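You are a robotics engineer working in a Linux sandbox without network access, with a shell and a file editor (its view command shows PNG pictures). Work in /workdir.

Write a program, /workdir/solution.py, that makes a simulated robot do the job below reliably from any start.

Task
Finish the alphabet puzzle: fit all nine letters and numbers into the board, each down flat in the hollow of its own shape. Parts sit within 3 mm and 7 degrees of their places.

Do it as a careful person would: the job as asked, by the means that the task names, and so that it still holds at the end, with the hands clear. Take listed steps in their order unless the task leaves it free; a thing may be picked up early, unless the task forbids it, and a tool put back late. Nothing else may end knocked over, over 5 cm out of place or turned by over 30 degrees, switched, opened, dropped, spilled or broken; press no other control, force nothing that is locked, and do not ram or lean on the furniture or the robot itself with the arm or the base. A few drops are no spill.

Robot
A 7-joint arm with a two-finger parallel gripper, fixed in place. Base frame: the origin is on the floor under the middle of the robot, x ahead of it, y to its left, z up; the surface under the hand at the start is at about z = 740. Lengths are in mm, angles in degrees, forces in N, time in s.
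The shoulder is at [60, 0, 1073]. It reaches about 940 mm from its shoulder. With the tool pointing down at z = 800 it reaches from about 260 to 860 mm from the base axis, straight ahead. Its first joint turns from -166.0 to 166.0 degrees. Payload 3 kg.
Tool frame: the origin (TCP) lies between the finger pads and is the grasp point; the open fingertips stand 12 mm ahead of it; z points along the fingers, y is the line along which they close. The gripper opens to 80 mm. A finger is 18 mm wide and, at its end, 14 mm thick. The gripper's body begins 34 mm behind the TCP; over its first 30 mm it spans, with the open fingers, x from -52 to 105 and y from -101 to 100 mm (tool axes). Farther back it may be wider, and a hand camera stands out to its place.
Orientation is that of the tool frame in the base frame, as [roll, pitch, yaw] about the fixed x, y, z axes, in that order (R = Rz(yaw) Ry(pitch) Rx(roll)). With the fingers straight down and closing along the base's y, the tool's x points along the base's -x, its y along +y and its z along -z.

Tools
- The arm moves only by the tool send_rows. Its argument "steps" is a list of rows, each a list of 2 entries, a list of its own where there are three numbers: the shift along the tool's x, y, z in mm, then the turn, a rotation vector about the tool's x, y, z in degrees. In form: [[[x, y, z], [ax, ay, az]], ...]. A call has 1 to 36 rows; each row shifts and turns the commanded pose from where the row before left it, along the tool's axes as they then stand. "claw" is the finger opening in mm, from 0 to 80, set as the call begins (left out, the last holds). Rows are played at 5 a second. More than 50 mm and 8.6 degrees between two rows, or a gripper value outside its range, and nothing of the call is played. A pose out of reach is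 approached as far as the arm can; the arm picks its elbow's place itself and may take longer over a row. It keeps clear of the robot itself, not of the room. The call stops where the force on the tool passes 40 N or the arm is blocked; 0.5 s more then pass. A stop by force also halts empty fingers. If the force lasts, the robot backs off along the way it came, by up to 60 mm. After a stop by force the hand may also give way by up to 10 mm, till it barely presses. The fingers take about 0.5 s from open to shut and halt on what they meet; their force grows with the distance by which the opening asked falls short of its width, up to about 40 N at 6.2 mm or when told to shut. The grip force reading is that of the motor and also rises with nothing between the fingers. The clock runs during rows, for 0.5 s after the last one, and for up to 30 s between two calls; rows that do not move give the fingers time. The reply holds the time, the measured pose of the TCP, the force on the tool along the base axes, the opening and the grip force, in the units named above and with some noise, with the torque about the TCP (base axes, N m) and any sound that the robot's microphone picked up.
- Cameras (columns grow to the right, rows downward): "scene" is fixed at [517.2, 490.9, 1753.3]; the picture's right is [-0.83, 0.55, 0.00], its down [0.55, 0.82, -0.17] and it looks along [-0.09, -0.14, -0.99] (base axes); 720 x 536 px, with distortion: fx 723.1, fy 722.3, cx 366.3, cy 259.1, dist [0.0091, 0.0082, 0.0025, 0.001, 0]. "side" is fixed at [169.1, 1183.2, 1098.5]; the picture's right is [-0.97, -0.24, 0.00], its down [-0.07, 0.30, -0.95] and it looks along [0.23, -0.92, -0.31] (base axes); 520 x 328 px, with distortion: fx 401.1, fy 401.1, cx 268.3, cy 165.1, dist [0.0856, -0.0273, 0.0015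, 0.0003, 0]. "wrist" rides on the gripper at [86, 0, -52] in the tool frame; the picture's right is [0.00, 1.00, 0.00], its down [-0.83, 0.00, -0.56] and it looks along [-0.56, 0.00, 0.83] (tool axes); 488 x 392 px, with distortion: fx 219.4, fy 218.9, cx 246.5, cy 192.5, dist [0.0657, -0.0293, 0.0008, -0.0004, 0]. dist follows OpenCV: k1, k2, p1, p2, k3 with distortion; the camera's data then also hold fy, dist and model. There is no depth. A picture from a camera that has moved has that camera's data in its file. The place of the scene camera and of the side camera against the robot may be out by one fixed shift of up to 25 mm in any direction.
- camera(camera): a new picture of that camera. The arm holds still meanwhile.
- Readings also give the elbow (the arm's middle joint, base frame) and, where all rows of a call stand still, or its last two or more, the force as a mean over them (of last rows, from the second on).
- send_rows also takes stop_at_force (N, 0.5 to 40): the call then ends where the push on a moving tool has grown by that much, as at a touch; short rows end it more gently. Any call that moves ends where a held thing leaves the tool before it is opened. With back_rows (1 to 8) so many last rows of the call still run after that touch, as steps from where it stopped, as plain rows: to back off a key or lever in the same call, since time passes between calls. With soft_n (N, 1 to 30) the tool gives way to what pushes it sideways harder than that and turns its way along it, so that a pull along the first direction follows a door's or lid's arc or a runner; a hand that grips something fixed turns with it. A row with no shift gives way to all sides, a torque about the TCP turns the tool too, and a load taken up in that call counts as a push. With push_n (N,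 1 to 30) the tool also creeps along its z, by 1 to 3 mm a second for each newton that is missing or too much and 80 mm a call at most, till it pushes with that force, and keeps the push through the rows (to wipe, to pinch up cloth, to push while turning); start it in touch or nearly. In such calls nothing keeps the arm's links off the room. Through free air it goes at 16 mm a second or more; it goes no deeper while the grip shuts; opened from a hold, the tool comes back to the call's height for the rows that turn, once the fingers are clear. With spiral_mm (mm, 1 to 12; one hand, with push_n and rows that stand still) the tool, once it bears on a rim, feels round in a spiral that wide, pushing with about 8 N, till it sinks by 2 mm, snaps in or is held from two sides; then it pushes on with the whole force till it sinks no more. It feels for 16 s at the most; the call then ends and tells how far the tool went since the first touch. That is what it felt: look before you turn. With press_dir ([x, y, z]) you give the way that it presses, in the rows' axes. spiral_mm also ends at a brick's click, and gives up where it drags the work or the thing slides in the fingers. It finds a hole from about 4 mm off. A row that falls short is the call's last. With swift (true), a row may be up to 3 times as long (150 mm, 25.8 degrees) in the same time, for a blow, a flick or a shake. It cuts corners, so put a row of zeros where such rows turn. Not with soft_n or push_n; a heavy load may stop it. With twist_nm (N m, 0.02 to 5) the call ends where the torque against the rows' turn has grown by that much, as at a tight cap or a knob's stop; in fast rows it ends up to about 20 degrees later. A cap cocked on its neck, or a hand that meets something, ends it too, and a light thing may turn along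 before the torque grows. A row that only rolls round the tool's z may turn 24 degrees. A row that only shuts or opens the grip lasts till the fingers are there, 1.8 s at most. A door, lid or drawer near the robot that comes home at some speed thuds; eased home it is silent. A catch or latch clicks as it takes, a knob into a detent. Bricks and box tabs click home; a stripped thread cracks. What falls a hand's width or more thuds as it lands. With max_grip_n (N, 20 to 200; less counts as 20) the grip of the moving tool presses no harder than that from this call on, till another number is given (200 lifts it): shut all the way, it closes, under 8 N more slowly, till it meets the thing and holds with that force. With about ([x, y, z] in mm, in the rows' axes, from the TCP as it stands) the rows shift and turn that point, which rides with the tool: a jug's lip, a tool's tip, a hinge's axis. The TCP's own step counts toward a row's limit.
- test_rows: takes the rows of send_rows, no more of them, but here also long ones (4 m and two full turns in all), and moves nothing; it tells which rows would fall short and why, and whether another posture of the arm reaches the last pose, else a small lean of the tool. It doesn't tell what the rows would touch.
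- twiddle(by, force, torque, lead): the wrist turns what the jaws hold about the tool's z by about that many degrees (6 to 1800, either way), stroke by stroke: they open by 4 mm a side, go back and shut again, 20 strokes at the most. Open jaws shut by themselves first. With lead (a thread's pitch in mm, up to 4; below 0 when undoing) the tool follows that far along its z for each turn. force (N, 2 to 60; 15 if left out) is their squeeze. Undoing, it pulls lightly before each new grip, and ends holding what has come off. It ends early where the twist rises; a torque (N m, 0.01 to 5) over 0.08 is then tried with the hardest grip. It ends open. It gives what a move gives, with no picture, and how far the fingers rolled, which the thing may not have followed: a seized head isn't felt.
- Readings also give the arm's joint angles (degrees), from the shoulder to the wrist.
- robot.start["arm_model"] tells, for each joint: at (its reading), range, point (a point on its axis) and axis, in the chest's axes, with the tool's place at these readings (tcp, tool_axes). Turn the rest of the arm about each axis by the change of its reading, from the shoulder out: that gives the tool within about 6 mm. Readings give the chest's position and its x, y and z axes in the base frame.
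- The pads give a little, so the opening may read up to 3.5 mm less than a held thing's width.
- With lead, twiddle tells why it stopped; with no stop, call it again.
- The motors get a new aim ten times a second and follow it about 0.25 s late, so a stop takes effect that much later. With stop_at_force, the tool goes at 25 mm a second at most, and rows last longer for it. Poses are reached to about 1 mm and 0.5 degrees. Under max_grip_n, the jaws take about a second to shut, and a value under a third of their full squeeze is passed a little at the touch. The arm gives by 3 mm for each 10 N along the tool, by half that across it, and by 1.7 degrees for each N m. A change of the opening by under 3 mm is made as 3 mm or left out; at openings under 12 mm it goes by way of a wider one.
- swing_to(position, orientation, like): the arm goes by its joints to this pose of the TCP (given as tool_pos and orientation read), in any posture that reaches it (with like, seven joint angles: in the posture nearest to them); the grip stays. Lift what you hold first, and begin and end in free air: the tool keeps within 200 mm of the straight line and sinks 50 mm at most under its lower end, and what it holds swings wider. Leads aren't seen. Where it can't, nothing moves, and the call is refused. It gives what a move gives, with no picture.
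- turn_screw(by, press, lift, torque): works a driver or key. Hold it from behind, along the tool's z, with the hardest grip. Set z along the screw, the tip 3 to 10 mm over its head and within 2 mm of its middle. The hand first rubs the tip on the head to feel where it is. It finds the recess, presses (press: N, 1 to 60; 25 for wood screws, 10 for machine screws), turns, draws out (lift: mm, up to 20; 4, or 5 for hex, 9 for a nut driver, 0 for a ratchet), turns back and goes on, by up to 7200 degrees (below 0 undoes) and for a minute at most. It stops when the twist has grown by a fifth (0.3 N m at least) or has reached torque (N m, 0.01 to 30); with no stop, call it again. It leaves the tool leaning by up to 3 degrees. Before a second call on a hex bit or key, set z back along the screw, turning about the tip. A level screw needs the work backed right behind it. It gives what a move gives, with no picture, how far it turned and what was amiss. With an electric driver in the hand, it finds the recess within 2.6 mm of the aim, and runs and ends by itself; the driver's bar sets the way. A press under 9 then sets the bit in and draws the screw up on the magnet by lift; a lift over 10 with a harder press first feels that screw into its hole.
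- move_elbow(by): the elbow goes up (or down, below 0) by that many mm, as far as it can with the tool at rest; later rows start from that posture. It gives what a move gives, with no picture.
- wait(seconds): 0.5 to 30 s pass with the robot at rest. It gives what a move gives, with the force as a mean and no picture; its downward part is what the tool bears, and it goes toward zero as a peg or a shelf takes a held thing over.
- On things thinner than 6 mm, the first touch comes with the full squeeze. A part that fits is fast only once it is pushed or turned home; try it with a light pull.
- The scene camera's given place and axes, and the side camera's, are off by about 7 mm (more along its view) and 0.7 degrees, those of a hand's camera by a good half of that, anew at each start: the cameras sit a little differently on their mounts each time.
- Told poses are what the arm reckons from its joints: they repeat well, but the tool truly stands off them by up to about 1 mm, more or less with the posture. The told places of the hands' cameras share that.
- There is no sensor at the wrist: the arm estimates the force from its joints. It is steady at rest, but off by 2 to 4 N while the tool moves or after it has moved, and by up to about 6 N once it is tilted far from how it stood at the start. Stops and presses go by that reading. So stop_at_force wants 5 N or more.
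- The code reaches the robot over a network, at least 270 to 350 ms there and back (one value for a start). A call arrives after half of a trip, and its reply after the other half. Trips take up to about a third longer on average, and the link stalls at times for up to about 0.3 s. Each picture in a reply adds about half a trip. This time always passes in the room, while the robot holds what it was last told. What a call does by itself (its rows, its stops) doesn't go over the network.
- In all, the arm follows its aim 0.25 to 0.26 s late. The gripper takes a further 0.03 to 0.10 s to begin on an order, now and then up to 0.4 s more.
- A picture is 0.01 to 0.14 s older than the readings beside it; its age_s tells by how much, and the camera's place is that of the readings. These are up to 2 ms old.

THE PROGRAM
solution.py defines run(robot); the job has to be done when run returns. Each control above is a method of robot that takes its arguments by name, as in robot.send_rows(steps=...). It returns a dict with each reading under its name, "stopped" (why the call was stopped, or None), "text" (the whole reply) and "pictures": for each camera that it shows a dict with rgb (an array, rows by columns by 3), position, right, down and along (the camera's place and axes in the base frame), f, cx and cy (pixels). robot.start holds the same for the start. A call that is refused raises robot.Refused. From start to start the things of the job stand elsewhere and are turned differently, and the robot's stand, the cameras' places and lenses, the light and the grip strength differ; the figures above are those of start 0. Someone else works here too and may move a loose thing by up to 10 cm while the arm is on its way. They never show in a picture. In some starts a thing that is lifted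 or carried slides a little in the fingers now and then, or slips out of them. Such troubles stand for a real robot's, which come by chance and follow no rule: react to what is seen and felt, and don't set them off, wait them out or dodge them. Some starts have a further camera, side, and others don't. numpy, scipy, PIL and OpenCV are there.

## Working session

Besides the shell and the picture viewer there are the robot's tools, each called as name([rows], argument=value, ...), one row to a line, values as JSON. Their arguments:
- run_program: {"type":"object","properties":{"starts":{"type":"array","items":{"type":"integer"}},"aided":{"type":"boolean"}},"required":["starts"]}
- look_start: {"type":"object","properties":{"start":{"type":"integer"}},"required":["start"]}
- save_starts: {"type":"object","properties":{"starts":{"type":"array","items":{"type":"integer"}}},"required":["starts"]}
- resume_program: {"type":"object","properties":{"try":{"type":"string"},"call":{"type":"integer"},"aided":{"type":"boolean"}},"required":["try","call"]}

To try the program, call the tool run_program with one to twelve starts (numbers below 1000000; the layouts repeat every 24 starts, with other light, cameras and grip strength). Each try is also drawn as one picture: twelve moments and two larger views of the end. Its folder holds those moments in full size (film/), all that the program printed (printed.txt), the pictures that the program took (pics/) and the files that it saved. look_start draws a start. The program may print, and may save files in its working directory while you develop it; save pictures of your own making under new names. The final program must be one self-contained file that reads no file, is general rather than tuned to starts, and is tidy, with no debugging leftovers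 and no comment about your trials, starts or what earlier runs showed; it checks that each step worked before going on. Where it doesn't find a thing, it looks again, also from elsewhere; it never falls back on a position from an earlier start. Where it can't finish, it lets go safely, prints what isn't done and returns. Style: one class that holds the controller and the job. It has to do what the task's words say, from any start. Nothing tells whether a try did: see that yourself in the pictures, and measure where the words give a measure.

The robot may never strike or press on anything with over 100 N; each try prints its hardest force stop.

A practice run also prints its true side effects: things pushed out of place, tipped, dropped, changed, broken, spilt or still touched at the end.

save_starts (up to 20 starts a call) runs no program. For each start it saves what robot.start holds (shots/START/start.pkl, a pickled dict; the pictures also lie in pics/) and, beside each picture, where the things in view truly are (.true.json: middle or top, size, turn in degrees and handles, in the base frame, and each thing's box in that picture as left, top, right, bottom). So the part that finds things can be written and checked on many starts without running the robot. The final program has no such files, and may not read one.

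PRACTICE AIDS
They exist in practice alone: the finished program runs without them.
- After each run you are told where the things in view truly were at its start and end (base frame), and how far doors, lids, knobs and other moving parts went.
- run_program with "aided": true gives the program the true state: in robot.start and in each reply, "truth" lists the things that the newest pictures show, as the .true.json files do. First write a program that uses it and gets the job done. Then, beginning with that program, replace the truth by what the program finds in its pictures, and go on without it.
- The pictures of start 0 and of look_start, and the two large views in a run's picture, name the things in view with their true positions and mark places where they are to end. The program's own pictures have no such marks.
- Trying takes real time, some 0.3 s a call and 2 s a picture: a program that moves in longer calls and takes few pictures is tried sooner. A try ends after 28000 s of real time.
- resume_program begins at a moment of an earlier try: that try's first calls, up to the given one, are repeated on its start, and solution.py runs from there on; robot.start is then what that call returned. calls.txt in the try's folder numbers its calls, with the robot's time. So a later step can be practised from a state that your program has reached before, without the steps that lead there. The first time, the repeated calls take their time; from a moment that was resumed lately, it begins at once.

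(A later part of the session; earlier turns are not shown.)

```bash
cd /workdir/dev && ls && wc -l parts/* && cat parts/0_head.py parts/1_init.py parts/2_vision.py
```

```text
an1.py
an2.py
an_col.py
an_settle.py
ba2.pkl
ba2.py
ba3.py
ba_board.py
board_ba0.pkl
board_ba1.pkl
board_fit.pkl
build.py
core.py
explore_base.py
fing.py
fitboard.py
fitpieces.py
model.py
parts
replay.py
sol_dev.py
sol_final.py
summ.py
t_edge.py
t_gam.py
t_hold.py
t_hold2.py
t_plan.py
t_scene.py
v1.py
v2.py
vis.py
vt.py
   47 parts/0_head.py
   18 parts/1_init.py
  353 parts/2_vision.py
  214 parts/3_arm.py
  372 parts/4_job.py
   31 parts/5_dev.py
 1035 total
"""Fits the nine letters and numbers of the alphabet puzzle into their hollows.

Poses are 4 x 4 matrices in the base frame (mm, degrees). A piece's frame lies in the middle of its underside, the
board's frame in the middle of its top. Both are measured by fitting their outlines to the wrist camera's pictures.
"""
from types import SimpleNamespace

import cv2
import numpy as np
from numpy.linalg import inv, norm
from scipy import ndimage
from scipy.spatial.transform import Rotation

# Colour, place on the board and pen strokes of each piece. A stroke runs through points (x, y) and along
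# elliptic arcs (x, y, x radius, y radius, first angle, last angle).
GLYPHS = {
    "b": ("orange", (-0.5, 0), [[(0.5, -8, 13, 13, 0, 360)], [(-13.5, -21), (-13.5, 21)]]),
    "a": ("red", (-85.5, 0), [[(-0.5, 0, 13, 13, 0, 360)], [(13.5, -14), (13.5, 14)]]),
    "c": ("blue", (84.5, 0), [[(3, 0, 14, 14.5, 55, 305)]]),
    "B": ("yellow", (0.5, 69), [[(-14.5, -21), (-14.5, 21), (0.5, 10.5, 11, 10.5, 90, -90), (-14.5, 0),
                                 (2.5, -10.5, 12, 10.5, 90, -90), (-14.5, -21)]]),
    "2": ("blue", (0.5, -69), [[(-0.5, 9.5, 12.5, 11.5, 160, -45), (-13.5, -21), (13.5, -21)]]),
    "A": ("pink", (-86, 69), [[(-18, -21), (0, 21), (18, -21)], [(-12.9, -9), (12.9, -9)]]),
    "1": ("purple", (-85, -69), [[(-12, 12), (0, 21), (0, -21)], [(-12, -21), (12, -21)]]),
    "3": ("red", (86, -69), [[(-1, 10.5, 12, 10.5, 150, -90), (-1, -10.5, 13.5, 10.5, 90, -150)]]),
    "C": ("green", (85, 69), [[(3, 0, 19, 21, 48, 312)]]),
}
# Hue, its tolerance, the least saturation and the least brightness.
COLOURS = {"pink": (333, 17, 0.30, 0.10), "red": (0, 11, 0.48, 0.15), "orange": (19, 9, 0.60, 0.15),
           "yellow": (46, 9, 0.56, 0.15), "green": (125, 40, 0.25, 0.06), "blue": (226, 14, 0.50, 0.06),
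           "purple": (275, 26, 0.28, 0.06)}
GAMMA = 1.9                                   # from pixel values to light, in which blur leaves edges in place
STROKE, HEIGHT, CHAMFER = 6.0, 18.0, 1.0      # a piece: half the width of its strokes, its height, its edges
BOARD_HALF, BOARD_HEIGHT = np.array([135.0, 110.0]), 14.0
DEPTH, FLOOR, PLAY = 6.0, 5.6, 1.0            # a hollow: its depth, that of its dark lining, the gap round its piece
TABLE = 740.0                                 # rough height; the board's true height is felt
GRID, SPAN = 0.25, 45.0                       # step and half size of a shape's distance field
TIP, PAD, FINGER = 12.0, 9.0, 14.0            # a finger: its end ahead of the TCP, half its width, its thickness
BITE = 8.5                                    # how far the fingers reach down a piece's side
WRIST_BACK, WRIST_SIDE, REACH = 207.0, 88.0, 710.0   # the wrist's middle from the TCP, and at most from the shoulder
TURNS = (-100.0, 198.0)                       # usable turns of the hand; at 0 the camera is on the robot's side
LEANS = (0, 8, -8, 15, -15, 22, 29, 36)        # leans about the closing line, which add to the reach
# Shifts from a hollow's middle at which a piece is offered to it, one after the other.
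OFFERS = ((0, 0), (0, 0), (0, -0.8), (0.8, 0), (0, 0.8), (-0.8, 0), (1, -1), (-1, -1), (-1, 1), (1, 1))
UP = np.array([0.0, 0.0, 1.0])


class Puzzle:
    def __init__(self, robot):
        self.robot = robot
        self.reading = robot.start
        self.shoulder = self.reading["chest position"] + np.array(robot.start["arm_model"]["point"][1])
        self.camera_seat = inv(self.tool()) @ self.make_view(robot.start["pictures"]["wrist"]).told
        self.sightings = []     # the tool's pose and the camera's told place at each of the hand's pictures
        self.shift = np.eye(4)  # from the frame of those places to that of the readings
        self.mount, self.scene_mount = np.eye(4), np.eye(4)     # corrections to the cameras' told poses
        self.shapes = {name: self.make_shape(name) for name in GLYPHS}
        self.grips = {name: self.find_grips(shape) for name, shape in self.shapes.items()}
        self.top = TABLE + BOARD_HEIGHT
        self.board = None
        self.pieces = {}        # last known poses
        self.seated, self.handled = set(), set()
        self.vacated = []       # flat spots on which a piece has lain
        self.held = None

    # ---- Geometry ----

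    @staticmethod
    def frame(position=(0, 0, 0), turn=(0, 0, 0)):
        T = np.eye(4)
        T[:3, :3] = Rotation.from_rotvec(turn, degrees=True).as_matrix()
        T[:3, 3] = position
        return T

    @staticmethod
    def twist(T):
        return np.r_[T[:3, 3], Rotation.from_matrix(T[:3, :3]).as_rotvec(degrees=True)]

    @staticmethod
    def apply(T, points):
        return np.asarray(points) @ T[:3, :3].T + T[:3, 3]

    @staticmethod
    def box(xs, ys, zs):
        return np.stack(np.meshgrid(xs, ys, zs), -1).reshape(-1, 3).astype(float)

    @staticmethod
    def tilt(T):
        return np.degrees(np.arccos(min(T[2, 2], 1)))

    def raised(self, T, height):
        return self.frame(height * UP) @ T

    def levelled(self, T):
        return self.frame(T[:3, 3], UP * np.degrees(np.arctan2(T[1, 0] - T[0, 1], T[0, 0] + T[1, 1])))

    def gap(self, shape, A, B):
        """The farthest that any point of a piece is from itself in two poses."""
        return norm(self.apply(A, shape.body) - self.apply(B, shape.body), axis=1).max()

    # ---- Shapes ----

    def make_shape(self, name):
        colour, cell, strokes = GLYPHS[name]
        axis = np.arange(-SPAN, SPAN + GRID / 2, GRID)
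        x, y = np.meshgrid(axis, axis)
        field = np.full(x.shape, np.inf)
        for stroke in strokes:
            points = []
            for part in stroke:
                if len(part) == 2:
                    points.append(part)
                else:
                    t = np.radians(np.linspace(part[4], part[5], 40))
                    points += zip(part[0] + part[2] * np.cos(t), part[1] + part[3] * np.sin(t))
            for (ax, ay), (bx, by) in zip(points, points[1:]):
                dx, dy = bx - ax, by - ay
                t = np.clip(((x - ax) * dx + (y - ay) * dy) / (dx * dx + dy * dy + 1e-9), 0, 1)
                field = np.minimum(field, np.hypot(x - ax - t * dx, y - ay - t * dy) - STROKE)
        depth = ndimage.distance_transform_edt(ndimage.binary_fill_holes(field < 0)) * GRID
        shape = SimpleNamespace(name=name, colour=colour, cell=self.frame([*cell, 0]),
                                face=(field < 0).astype(np.float32), field=np.where(depth > 2, -depth, field),
                                centre=np.array([x[field < 0].mean(), y[field < 0].mean(), 0]))
        shape.rim, shape.normals = self.outline(shape, 0)
        shape.hollow, shape.hollow_normals = self.outline(shape, PLAY)
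        shape.body = np.r_[shape.rim[::4], shape.rim[::4] + HEIGHT * UP]
        return shape

    @staticmethod
    def distance(shape, points):
        """Signed distance from a shape's outer outline, seen from above."""
        index = [(points[..., 1] + SPAN) / GRID, (points[..., 0] + SPAN) / GRID]
        beyond = np.maximum(np.abs(points[..., :2]).max(-1) - SPAN, 0)
        return ndimage.map_coordinates(shape.field, index, order=1, mode="nearest") + beyond

    def outline(self, shape, offset):
        inside = (shape.field < offset).astype(np.uint8)
        contours, _ = cv2.findContours(inside, cv2.RETR_EXTERNAL, cv2.CHAIN_APPROX_NONE)
        points = np.pad(max(contours, key=len)[::3, 0] * GRID - SPAN, ((0, 0), (0, 1)))
        for _ in range(2):
            slope = np.stack([self.distance(shape, points + e) - self.distance(shape, points - e)
                              for e in 0.3 * np.eye(3)], 1) / 0.6
            size = norm(slope, axis=1)
            normals = slope / size[:, None]
            points = points - normals * (self.distance(shape, points) - offset)[:, None]
        return points[size > 0.95], normals[size > 0.95]

    def clearances(self, shape, points, eye, levels):
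        """Distances from a shape's outline at which the lines of sight to the points pass the given heights."""
        share = (np.asarray(levels) - points[:, 2:]) / (eye[2] - points[:, 2:] + 1e-9)
        return self.distance(shape, points[:, None] + (eye - points)[:, None] * share[..., None])

    def silhouette(self, shape, eye):
        """Points and normals of a piece's visible outline; the eye is given in the piece's frame."""
        sight = eye - shape.rim - HEIGHT / 2 * UP
        slope = np.arctan(-(sight * shape.normals).sum(1) / (sight[:, 2] + 1e-9))
        inset = CHAMFER * (np.abs(slope) > np.pi / 4)
        height = np.where(slope > 0, HEIGHT - CHAMFER + inset, CHAMFER - inset)
        points = shape.rim - shape.normals * inset[:, None] + np.outer(height, UP)
        normals = shape.normals * np.cos(slope)[:, None] + np.outer(np.sin(slope), UP)
        flanks = np.flatnonzero((slope * np.roll(slope, 1) < 0) & (norm(sight[:, :2], axis=1) > 0.4 * sight[:, 2]))
        for level in np.arange(3, HEIGHT - 2, 1.5):
            points = np.r_[points, shape.rim[flanks] + level * UP]
            normals = np.r_[normals, shape.normals[flanks]]
        levels = np.linspace(CHAMFER, HEIGHT - CHAMFER, 16)
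        free = self.clearances(shape, points + 1.5 * normals, eye, levels).min(1) > 0.7
        return points[free], normals[free]

    # ---- Pictures ----

    def make_view(self, picture):
        told = np.eye(4)
        told[:3, :3] = Rotation.from_matrix(np.c_[picture["right"], picture["down"], picture["along"]]).as_matrix()
        told[:3, 3] = picture["position"]
        rgb = picture["rgb"].astype(np.float32)
        return SimpleNamespace(told=told, pose=told, rgb=rgb, light=(rgb / 255) ** GAMMA,
                               wood=rgb[..., 0] - 0.6 * rgb[..., 2], masks={},
                               hsv=cv2.cvtColor(cv2.GaussianBlur(rgb, (0, 0), 0.6) / 255, cv2.COLOR_RGB2HSV),
                               focal=np.array([picture["f"], picture.get("fy", picture["f"])]),
                               middle=np.array([picture["cx"], picture["cy"]]), dist=picture.get("dist", np.zeros(5)),
                               fingers=np.zeros(rgb.shape[:2], np.uint8), clutter=np.zeros(rgb.shape[:2], np.uint8))

    @staticmethod
    def pixels(view, points):
        """Projects points that are given in the camera's frame."""
        x, y = np.clip(np.moveaxis(points[..., :2] / np.maximum(points[..., 2:], 1), -1, 0), -1.6, 1.6)
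        k1, k2, p1, p2, k3 = view.dist
        r2 = np.minimum(x * x + y * y, 2.3)
        gain = 1 + r2 * (k1 + r2 * (k2 + r2 * k3))
        return np.stack([x * gain + 2 * p1 * x * y + p2 * (r2 + 2 * x * x),
                         y * gain + p1 * (r2 + 2 * y * y) + 2 * p2 * x * y], -1) * view.focal + view.middle

    @staticmethod
    def ground(view, pixel, height):
        """Where the line of sight through a pixel meets a level plane; None if it does so far away or never."""
        lens = np.array([[view.focal[0], 0, view.middle[0]], [0, view.focal[1], view.middle[1]], [0, 0, 1]])
        xy = cv2.undistortPoints(np.array([[pixel]], float), lens, np.array(view.dist, float))[0, 0]
        ray = view.pose[:3, :3] @ np.r_[xy, 1]
        if ray[2] > -0.35 * norm(ray):
            return None
        return view.pose[:3, 3] + ray * (height - view.pose[2, 3]) / ray[2]

    @staticmethod
    def sample(image, uv, how=cv2.INTER_LINEAR):
        uv = uv.astype(np.float32)
        return cv2.remap(image, uv[..., 0], uv[..., 1], how)

    def rectify(self, view, image, centre, half, step):
        """An image as it lies on the level plane through centre; columns run along x and rows along y."""
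        x, y = np.meshgrid(*[np.arange(-half, half + 1) * step] * 2)
        points = np.stack([x, y, 0 * x], -1) + centre
        return self.sample(image, self.pixels(view, self.apply(inv(view.pose), points)))

    def cover(self, view, mask, T, points):
        uv = self.pixels(view, self.apply(inv(view.pose) @ T, points))
        hull = cv2.convexHull(np.round(uv).astype(np.int32))
        cv2.fillConvexPoly(mask, hull, 1)
        cv2.polylines(mask, [hull], True, 1, 5)

    @staticmethod
    def colour_mask(view, colour, vivid=1.0):
        """How surely each pixel has a piece's colour; with vivid under 1, that colour paled by glare counts too."""
        if (colour, vivid) not in view.masks:
            hue, width, saturation, value = COLOURS[colour]
            off = np.abs((view.hsv[..., 0] - hue + 180) % 360 - 180)
            view.masks[colour, vivid] = (np.clip((1.25 - off / width) * 2, 0, 1)
                                         * np.clip((view.hsv[..., 1] - saturation * vivid) / 0.16 + 0.5, 0, 1)
                                         * np.clip(1.5 * view.hsv[..., 2] / value / (3.5 - 2.5 * vivid) - 1, 0, 1))
        return view.masks[colour, vivid]

    # ---- Rough finding, by templates ----

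    def spot_board(self, view):
        half, step = 175, 4.0
        centre = self.ground(view, view.middle, self.top)
        if centre is None:
            return None
        coloured = np.max([self.colour_mask(view, colour) for colour in COLOURS], 0)
        red, blue = (self.rectify(view, view.rgb[..., k] * (1 - coloured), centre, half, step) for k in (0, 2))
        wood = np.clip((red - blue) / (cv2.morphologyEx(red, cv2.MORPH_CLOSE, np.ones((13, 13))) + 10), 0.1, 0.5)
        x, y = np.meshgrid(np.arange(-36, 37) * step, np.arange(-30, 31) * step)
        points = np.stack([x, y, 0 * x], -1)
        outside = (np.abs(points[..., :2]) > BOARD_HALF).any(-1)
        hollows = np.min([self.distance(s, points - s.cell[:3, 3]) for s in self.shapes.values()], 0) < PLAY
        top = ~outside & ~hollows
        template = (top / top.sum() - 0.7 * hollows / hollows.sum() - 0.3 * outside / outside.sum()).astype(np.float32)
        best, pose = 0.05, None
        for yaw in range(0, 360, 4):
            turn = cv2.getRotationMatrix2D((half, half), yaw, 1)
            scores = cv2.matchTemplate(cv2.warpAffine(wood, turn, wood.shape, borderValue=0.1), template, cv2.TM_CCORR)
            _, score, _, (column, row) = cv2.minMaxLoc(scores)
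            if score > best:
                shift = np.array([column + 36 - half, row + 30 - half, 0]) * step
                best, pose = score, self.frame(centre, yaw * UP) @ self.frame(shift)
        return pose

    def match_shape(self, view, shape, pixel, floor):
        """Scores and poses with which a piece lying flat at the height floor matches the colour round a pixel."""
        half, size, step = 34, 28, 1.5
        centre = self.ground(view, pixel, floor + HEIGHT / 2)
        if centre is None or not 250 < norm(centre[:2] - self.shoulder[:2]) < 1050:
            return []
        drift = (view.pose[:2, 3] - centre[:2]) / (view.pose[2, 3] - centre[2]) * HEIGHT / 2 / step
        patch = self.rectify(view, self.colour_mask(view, shape.colour), centre, half, step)
        if patch.sum() * step ** 2 < 250:
            return []
        matches = []
        for yaw in range(0, 360, 5):
            layers = []
            for share in np.linspace(-1, 1, 7):
                turn = cv2.getRotationMatrix2D((SPAN / GRID,) * 2, -yaw, GRID / step)
                turn[:, 2] += size - SPAN / GRID + share * drift
                layers.append(cv2.warpAffine(shape.face, turn, (2 * size + 1,) * 2))
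            template = cv2.GaussianBlur(np.max(layers, 0), (0, 0), 0.6)
            _, score, _, corner = cv2.minMaxLoc(cv2.matchTemplate(patch, template, cv2.TM_CCOEFF_NORMED))
            place = centre[:2] + (np.array(corner) + size - half) * step
            matches.append((score, self.frame([*place, floor], yaw * UP)))
        scores = np.array([score for score, _ in matches])
        peaks = (scores >= np.roll(scores, 1)) & (scores > np.roll(scores, -1)) & (scores > scores.max() - 0.1)
        return [matches[k] for k in np.flatnonzero(peaks)]

    def spot_piece(self, view, shape, floor):
        """Likely poses of a piece in a view, the best first. Patches that its seated twin in colour makes are left out."""
        mask = self.colour_mask(view, shape.colour) > 0.5
        twins = [s for s in self.shapes.values() if s.colour == shape.colour and s is not shape]
        _, _, stats, middles = cv2.connectedComponentsWithStats(mask.astype(np.uint8))
        found = []
        for k in np.argsort(-stats[1:, cv2.CC_STAT_AREA])[:6] + 1:
            matches = self.match_shape(view, shape, middles[k], floor)
            rivals = [score for twin in twins for score, _ in self.match_shape(view, twin, middles[k], floor)]
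            found += [m for m in matches if m[0] > max(0.6, max(rivals, default=0) - 0.01)]
        return [pose for _, pose in sorted(found, key=lambda match: -match[0])]

    # ---- Exact measuring, by edges ----

    def search_lines(self, view, T, points, normals, span, hidden):
        """Short lines across the expected edges that are in sight, along which the true edges are sought."""
        C = inv(view.pose) @ T
        seen, across = self.apply(C, points), normals @ C[:3, :3].T
        uv = self.pixels(view, seen)
        along = np.cross(across, seen)
        tangent = self.pixels(view, seen + 0.1 * along / norm(along, axis=1)[:, None]) - uv
        n = np.c_[tangent[:, 1], -tangent[:, 0]] / (norm(tangent, axis=1)[:, None] + 1e-12)
        n *= np.sign(((self.pixels(view, seen + 0.1 * across) - uv) * n).sum(1))[:, None]
        keep = (seen[:, 2] > 20) & (uv > 5).all(1) & (uv < np.array(hidden.shape[::-1]) - 6).all(1)
        keep[keep] = hidden[tuple(np.round(uv[keep, ::-1]).astype(int).T)] == 0
        if keep.sum() < 5:
            return None
        return SimpleNamespace(view=view, points=points[keep], uv=uv[keep], n=n[keep], sought=keep.sum(),
                               steps=np.arange(-span, span + 0.1, 0.5))

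    def profile(self, lines, image, shift, how=cv2.INTER_CUBIC):
        return self.sample(image, lines.uv[:, None] + lines.n[:, None] * (lines.steps + shift)[:, None], how)

    def change(self, lines, image):
        return self.profile(lines, image, 0.5) - self.profile(lines, image, -0.5)

    def summits(self, lines, score, valid):
        """Moves each line's pixel to the steepest change of light near its best score; drops the lines that have none."""
        rows, rough = np.arange(len(score)), score.argmax(1)
        change = norm(self.change(lines, lines.view.light), axis=2)
        best = (change * (np.abs(lines.steps - lines.steps[rough, None]) <= 1.5)).argmax(1).clip(1, len(lines.steps) - 2)
        a, b, c = (change[rows, best + k] for k in (-1, 0, 1))
        offset = lines.steps[best] + 0.25 * (a - c) / np.minimum(a - 2 * b + c, -1e-9)
        keep = valid[rows, rough] & (b >= a) & (b >= c)
        lines.points, lines.uv, lines.n = lines.points[keep], (lines.uv + lines.n * offset[:, None])[keep], lines.n[keep]
        return lines

    def piece_edges(self, shape, view, T, span):
        points, normals = self.silhouette(shape, self.apply(inv(T), view.pose[:3, 3]))
        if self.board is not None:
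            on_board = self.apply(inv(self.board) @ T, points)
            sunk = (np.abs(on_board[:, :2]) < BOARD_HALF).all(1) & (on_board[:, 2] < -1.5)
            points, normals = points[~sunk], normals[~sunk]
        lines = self.search_lines(view, T, points, normals, span, view.fingers)
        if lines is None:
            return None
        step = 0
        for vivid, weight in ((1.0, 1.0), (0.6, 0.7), (0.2, 0.45)):
            mask = self.colour_mask(view, shape.colour, vivid)
            inner, deeper, outer = (self.profile(lines, mask, shift, cv2.INTER_LINEAR) for shift in (-1.5, -2.5, 2))
            step = np.maximum(step, weight * (np.maximum(inner, deeper) - outer * (vivid > 0.5 or span > 3)))
        contrast = norm(self.change(lines, view.rgb), axis=2)
        return self.summits(lines, step * np.sqrt(contrast), (step > 0.3) & (contrast > 3))

    def board_edges(self, view, T, span):
        """Edges at which the board's top hides what lies behind it, and the far edges of the hollows' floors."""
        eye = self.apply(inv(T), view.pose[:3, 3])
        points, normals = [], []
        for shape in self.shapes.values():
            if shape.name in self.seated:
                continue
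            here = eye - shape.cell[:3, 3]
            facing = ((here - shape.hollow) * shape.hollow_normals).sum(1) / here[2]
            edge = shape.hollow - np.outer(facing < 0, FLOOR * UP)
            floor = self.clearances(shape, edge - 2 * shape.hollow_normals, here, [0, -FLOOR / 2, -FLOOR]).max(1) < 0.1
            keep = floor & ((facing > 0.03) | (facing < -0.35) & (span < 3))
            points.append(edge[keep] + shape.cell[:3, 3])
            normals.append(shape.hollow_normals[keep])
        for outward in np.r_[np.eye(3)[:2], -np.eye(3)[:2]]:
            reach, length = np.abs(outward[:2]) @ BOARD_HALF, np.abs(outward[1::-1]) @ BOARD_HALF - 15
            if eye @ outward < reach - 5:
                points.append(reach * outward + np.outer(np.arange(-length, length, 2), np.cross(UP, outward)))
                normals.append(np.tile(-outward, (len(points[-1]), 1)))
        points, normals = np.concatenate(points), np.concatenate(normals)
        steep = norm((points - eye)[:, :2], axis=1) < 1.7 * eye[2]
        lines = self.search_lines(view, T, points[steep], normals[steep], span, view.clutter)
        if lines is None:
            return None
        rise = self.change(lines, view.wood)
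        return self.summits(lines, rise, rise > 4)

    def misfit(self, edges, C):
        """Pixels by which the edges of a thing at the pose C in the camera's frame miss those that were found."""
        return ((self.pixels(edges.view, self.apply(C, edges.points)) - edges.uv) * edges.n).sum(1)

    @staticmethod
    def solve(residuals, x, spread, scale):
        """Robust least squares, with a prior of the given spread about zero."""
        for _ in range(4):
            r = residuals(x)
            J = np.stack([(residuals(x + 0.01 * e) - r) / 0.01 for e in np.eye(len(x))], 1)
            w = 1 / (1 + (r / scale) ** 2) / (2 * scale) ** 2
            x = x - np.linalg.solve(J.T @ (J * w[:, None]) + np.diag(spread ** -2.0), J.T @ (w * r) + x / spread ** 2)
        return x

    def fit(self, finder, views, start, spread, spans):
        """The pose near start that fits the edges best.

        Its support is the share of the expected edges that it explains; its gain, in pixels, tells how much better
        than start it explains them.
        """
        def moved(x):
            return start @ self.frame(x[:3], x[3:])

        def misfits(x):
            return [self.misfit(edges, inv(edges.view.pose) @ moved(x)) for edges in found]

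        x = np.zeros(6)
        for span in spans:
            found = [edges for edges in (finder(view, moved(x), span) for view in views) if edges]
            if sum(len(edges.points) for edges in found) < 20:
                return SimpleNamespace(pose=start, support=0.0, gain=0.0)
            x = self.solve(lambda x: np.concatenate(misfits(x)), x, np.array(spread, float), span / 5)
        support = min((np.abs(r) < 0.9).sum() / edges.sought for r, edges in zip(misfits(x), found))
        before, after = (np.minimum(np.concatenate(misfits(y)) ** 2, 2.25).mean() for y in (np.zeros(6), x))
        return SimpleNamespace(pose=moved(x), support=support, gain=np.sqrt(max(before - after, 0)))

    def fit_piece(self, shape, views, start, spread):
        """Tries ever wider searches, and trusts a wider one, which may catch other edges, only if it does better."""
        best = None
        for spans in ((3, 2, 2), (6, 4, 3, 2, 2), (14, 10, 6, 3, 2, 2)):
            fit = self.fit(lambda *where: self.piece_edges(shape, *where), views, start, spread, spans)
            if best is None or fit.support > best.support + 0.02:
                best = fit
            if best.support > 0.9:
                break
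        return best
```

```bash
cd /workdir/dev && cat parts/3_arm.py parts/5_dev.py build.py
```

```text
    # ---- The arm ----

    def tool(self):
        T = self.frame(self.reading["tool_pos"])
        T[:3, :3] = Rotation.from_euler("xyz", self.reading["orientation"], degrees=True).as_matrix()
        return T

    def bearing(self, point):
        return np.degrees(np.arctan2(point[1] - self.shoulder[1], point[0] - self.shoulder[0]))

    def turn_of(self, T):
        """The hand's turn against the arm, which the last joint limits."""
        return (np.degrees(np.arctan2(-T[0, 1], T[1, 1])) - self.bearing(T[:3, 3]) + 130) % 360 - 130

    def hand_down(self, point, turn):
        return self.frame(point, (self.bearing(point) + turn) * UP) @ self.frame(turn=(0, 180, 0))

    def stretch(self, T):
        """The distance from shoulder to wrist at a pose of the tool."""
        back = self.shoulder - T[:3, 3] + WRIST_BACK * T[:3, 2]
        along = back @ T[:3, 2]
        return np.hypot(along, norm(back - along * T[:3, 2]) - WRIST_SIDE)

    def reachable(self, T, slack=0.0):
        return (self.stretch(T) < REACH + slack and TURNS[0] - 2 * slack < self.turn_of(T) < TURNS[1] + 2 * slack
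                and norm(T[:2, 3] - self.shoulder[:2]) > 280)

    def path(self, start, end, step):
        """Poses along a straight line, with the hand turning the way round that its joint allows."""
        turns = self.turn_of(start), self.turn_of(end)
        leans = [self.twist(inv(self.hand_down(T[:3, 3], turn)) @ T)[3:] for T, turn in zip((start, end), turns)]
        swing = abs(turns[1] - turns[0]) + abs(self.bearing(end[:3, 3]) - self.bearing(start[:3, 3]))
        count = int(max(norm(end[:3, 3] - start[:3, 3]) / step, (swing + norm(leans[1] - leans[0])) / 7.5)) + 1
        limit = max(REACH, self.stretch(start), self.stretch(end)) + 1
        poses = []
        for share in np.linspace(0, 1, count + 1)[1:]:
            T = self.hand_down(start[:3, 3] + share * (end - start)[:3, 3], turns[0] + share * (turns[1] - turns[0]))
            T = T @ self.frame(turn=leans[0] + share * (leans[1] - leans[0]))
            while self.stretch(T) > limit:
                T[:2, 3] -= (T[:2, 3] - self.shoulder[:2]) / norm(T[:2, 3] - self.shoulder[:2])
            poses.append(T)
        return poses

    def move(self, *targets, step=35.0, **options):
        """Goes through the targets with a short rest at each. False if the arm was stopped on the way."""
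        rows, last = [], self.tool()
        for target in targets:
            for T in self.path(last, target, step) + [target]:
                row = self.twist(inv(last) @ T)
                rows.append([row[:3].tolist(), row[3:].tolist()])
                last = T
        rows.append([[0, 0, 0], [0, 0, 0]])
        for first in range(0, len(rows), 36):
            self.reading = self.robot.send_rows(steps=rows[first:first + 36], **options)
            if self.reading["stopped"]:
                print("    stopped:", self.reading["stopped"], self.reading["tool_pos"], self.reading["contact_force"], self.reading["grip_width"])  #D
                return False
        return True

    def go(self, *targets, **options):
        if not self.move(*targets, **options):
            raise RuntimeError(f"the arm was stopped ({self.reading['stopped']})")
        if norm(self.tool()[:3, 3] - targets[-1][:3, 3]) > 8:
            raise RuntimeError("the arm fell short of its aim")

    def travel(self, target, **options):
        """Up, across above the pieces, and down."""
        here = self.tool()
        level = self.top + HEIGHT + TIP + 12
        ends = [self.raised(T, max(level - T[2, 3], 0)) for T in (here, target)]
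        stops = [T for T, end in zip(ends, (here, target)) if T[2, 3] > end[2, 3] + 1]
        self.go(*stops, target, **options)

    def rise(self, height):
        """Straight up, to that height over the board."""
        here = self.tool()
        self.move(self.raised(here, max(self.top + height - here[2, 3], 0)), step=15)

    def settle(self, goal):
        """Brings the held piece to a pose by damped corrections, since the joints' friction makes full ones overshoot."""
        for _ in range(6):
            miss = self.twist(inv(goal) @ self.tool() @ self.held.pose)
            print("    settle", miss)  #D
            if norm(miss[:2]) + 0.45 * abs(miss[5]) < 0.45 and abs(miss[2]) < 1:
                return
            left = miss * (0.4 if norm(miss[:3]) < 1.5 else 0)
            aim = goal @ self.frame(left[:3], left[3:]) @ inv(self.held.pose)
            self.go(self.raised(aim, 3), aim)

    def set_claw(self, opening):
        self.reading = self.robot.send_rows(steps=[[[0, 0, 0], [0, 0, 0]]] * 4, claw=float(np.clip(opening, 0, 80)))

    def straighten_arm(self):
        """The elbow wanders to the side as the hand turns, which eats up the last joint's range."""
        joints = self.reading["joint angles"]
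        if abs(joints[2]) < 45:
            return
        here = self.tool()
        turn = np.clip(self.turn_of(here), -60, 150)
        radius = min(norm(here[:2, 3] - self.shoulder[:2]), 600)
        bearing = self.bearing(here[:3, 3])
        point = self.apply(self.frame([*self.shoulder[:2], 0], bearing * UP), [radius, 0, self.top + 170])
        rest = self.hand_down(point, turn)
        self.travel(rest)
        angles = Rotation.from_matrix(rest[:3, :3]).as_euler("xyz", degrees=True)
        try:
            self.reading = self.robot.swing_to(position=point.tolist(), orientation=angles.tolist(),
                                               like=[bearing, 20, 0, 110, 0, 50, -turn])
        except self.robot.Refused:
            pass
        print("    straighten", joints, self.reading["joint angles"])  #D

    # ---- Grips ----

    def find_grips(self, shape):
        """All ways to pinch a piece so that both pads bear near their middles, opposite each other."""
        grips = []
        for angle in range(0, 180, 3):
            turned = self.frame(HEIGHT * UP, angle * UP)
            x, y, _ = self.apply(inv(turned), shape.rim).T
            middle = self.apply(inv(turned), shape.centre)[0]
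            options = []
            for shift in np.arange(-24, 24.1, 1.0):
                near, wide = np.abs(x - shift) < 3.5, np.abs(x - shift) < PAD + 4
                if near.sum() < 4 or np.ptp(y[wide]) > np.ptp(y[near]) + 0.2:
                    continue
                patches = [x[wide & (np.abs(x - shift) < PAD) & (np.abs(y - end) < 0.15)]
                           for end in (y[near].min(), y[near].max())]
                low, high = max(p.min() for p in patches), min(p.max() for p in patches)
                if low - high < 0.04 * np.ptp(y[near]):
                    cost = (0.1 * abs(shift - middle) + 0.3 * abs(shift - (low + high) / 2) + 0.5 * max(low - high + 2, 0)
                            - 0.1 * max(np.ptp(p) for p in patches))
                    options.append((cost, shift, y[near].min(), y[near].max()))
            for cost, shift, left, right in sorted(options)[:1]:
                for flip in ((180, 0, 0), (0, 180, 0)):
                    grips.append(SimpleNamespace(pose=turned @ self.frame([shift, (left + right) / 2, 0], flip),
                                                 width=right - left, cost=cost))
        return grips

    def leaning(self, lean):
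        """The tool's pose in a grip's frame, with the fingers' lowest corner at the depth of the bite."""
        contact = -lean / 5
        depth = BITE - (PAD - abs(contact)) * np.sin(np.radians(abs(lean)))
        return self.frame([0, 0, depth], [0, lean, 0]) @ self.frame([-contact, 0, -TIP])

    def room(self, name, T, opening):
        """The least gap between the hand at a pose and the other pieces; below zero if it can't be there."""
        body = self.apply(T, np.r_[self.box([-28, 28], [-101, 101], [-34]), self.box([-52, 105], [-25, 25], [-48])])
        if not self.reachable(T) or body[:, 2].min() < self.top + HEIGHT - DEPTH + 4:
            return -1.0
        sides = np.outer([-1, 1], opening / 2 + np.linspace(0, FINGER, 3)).ravel()
        fingers = self.apply(T, self.box(np.linspace(-PAD, PAD, 4), sides, [TIP - BITE, TIP]))
        return min([self.distance(self.shapes[other], self.apply(inv(pose), fingers)).min()
                    for other, pose in self.pieces.items()
                    if other != name and norm(pose[:2, 3] - T[:2, 3]) < 110], default=50.0)

    def choose_grip(self, shape, goal):
        """The best grip that suits both where a piece lies and its goal, if one is given; None if there is none."""
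        ends = [self.pieces[shape.name]] + ([] if goal is None else [goal])
        now, best, least = self.turn_of(self.tool()), None, np.inf
        for lean in LEANS:
            leaning = self.leaning(lean)
            for grip in self.grips[shape.name]:
                cost = grip.cost + 0.25 * abs(lean)
                tools = [end @ grip.pose @ leaning for end in ends]
                turns = [self.turn_of(T) for T in tools]
                cost += 0.004 * np.abs(np.diff([now] + turns)).sum() + sum(0.03 * max(abs(t - 50) - 115, 0) for t in turns)
                cost += sum(0.06 * max(self.stretch(T) - REACH + 25, 0) for T in tools)
                if cost < least:
                    room = min(self.room(shape.name, T, grip.width + 8) for T in tools)
                    cost += 0.5 * max(8 - room, 0)
                    if room > 1 and cost < least:
                        least, best = cost, SimpleNamespace(tool=grip.pose @ leaning, width=grip.width, goal=goal)
                        best.info = (lean, np.round(turns), round(room, 1), round(cost, 1), round(grip.width, 1), grip.pose[:2, 3], np.round([self.stretch(T) for T in tools]))  #D
        return best

    def seat(self, shape):
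        return self.board @ shape.cell @ self.frame(-DEPTH * UP)

    def resting_place(self, shape, pose):
        """A free spot well within reach, with the piece turned against the arm as it is at the given pose, or None."""
        others = [T[:2, 3] for name, T in self.pieces.items() if name != shape.name]
        free = [spot for spot in self.vacated if all(norm(spot[:2] - other) > 70 for other in others)]
        if not free:
            return None
        spot = min(free, key=lambda p: abs(norm(p[:2] - self.shoulder[:2]) - 600))
        turn = self.twist(self.levelled(pose))[5] + self.bearing(spot) - self.bearing(pose[:3, 3])
        return self.frame(spot, turn * UP)

    def plan(self, shape):
        """A grip for the way into the hollow, or else one for a stop at a spot where the piece can be taken anew."""
        plan = self.choose_grip(shape, self.seat(shape))
        if plan:
            plan.direct = True
            return plan
        stop = self.resting_place(shape, self.pieces[shape.name])
        plan = None if stop is None else self.choose_grip(shape, stop)
        if plan is None:
            raise RuntimeError("there is no way to grip it")
        plan.direct = False
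        return plan

    def overlook(self, tool, point):
        """A pose near that of the tool from which the camera sees a point as steeply as the reach allows."""
        ahead = np.cross(tool[:3, 1], -UP)
        ahead /= norm(ahead)
        beside = ((tool @ self.camera_seat)[:3, 3] - point) @ ahead
        for distance, height in ((32, 32), (55, 50), (85, 70), (115, 100)):
            T = self.frame((distance - beside) * ahead + height * UP) @ tool
            seen = self.apply(inv(T @ self.camera_seat), point + 32 * ahead)
            if self.reachable(T, 2) and seen[1] > -0.8 * seen[2]:
                break
        return T



import pickle
np.set_printoptions(precision=2, suppress=True, linewidth=200)
_run = run


class Logged:
    def __init__(self, robot):
        self.robot, self.start, self.Refused, self.log = robot, robot.start, robot.Refused, [("start", None, robot.start)]

    def __getattr__(self, name):
        def call(**k):
            try:
                r = getattr(self.robot, name)(**k)
            except self.Refused as e:
                self.log.append((name, k, str(e)))
                raise
            self.log.append((name, k, r))
            if name == "camera":
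                print("    [pic %d]" % (len(self.log) - 1))
            return r
        return call


def run(robot):
    robot = Logged(robot)
    try:
        _run(robot)
    finally:
        pickle.dump(robot.log, open("log.pkl", "wb"))
import sys,re
P='/workdir/dev/parts/'
src=''.join(open(P+f).read() for f in ('0_head.py','1_init.py','2_vision.py','3_arm.py','4_job.py'))
dev=src+open(P+'5_dev.py').read()
final=''.join(l for l in src.splitlines(True) if not l.rstrip().endswith('#D'))
open('/workdir/dev/sol_dev.py','w').write(dev); open('/workdir/dev/sol_final.py','w').write(final)
open('/workdir/solution.py','w').write(final if 'final' in sys.argv else dev)
```

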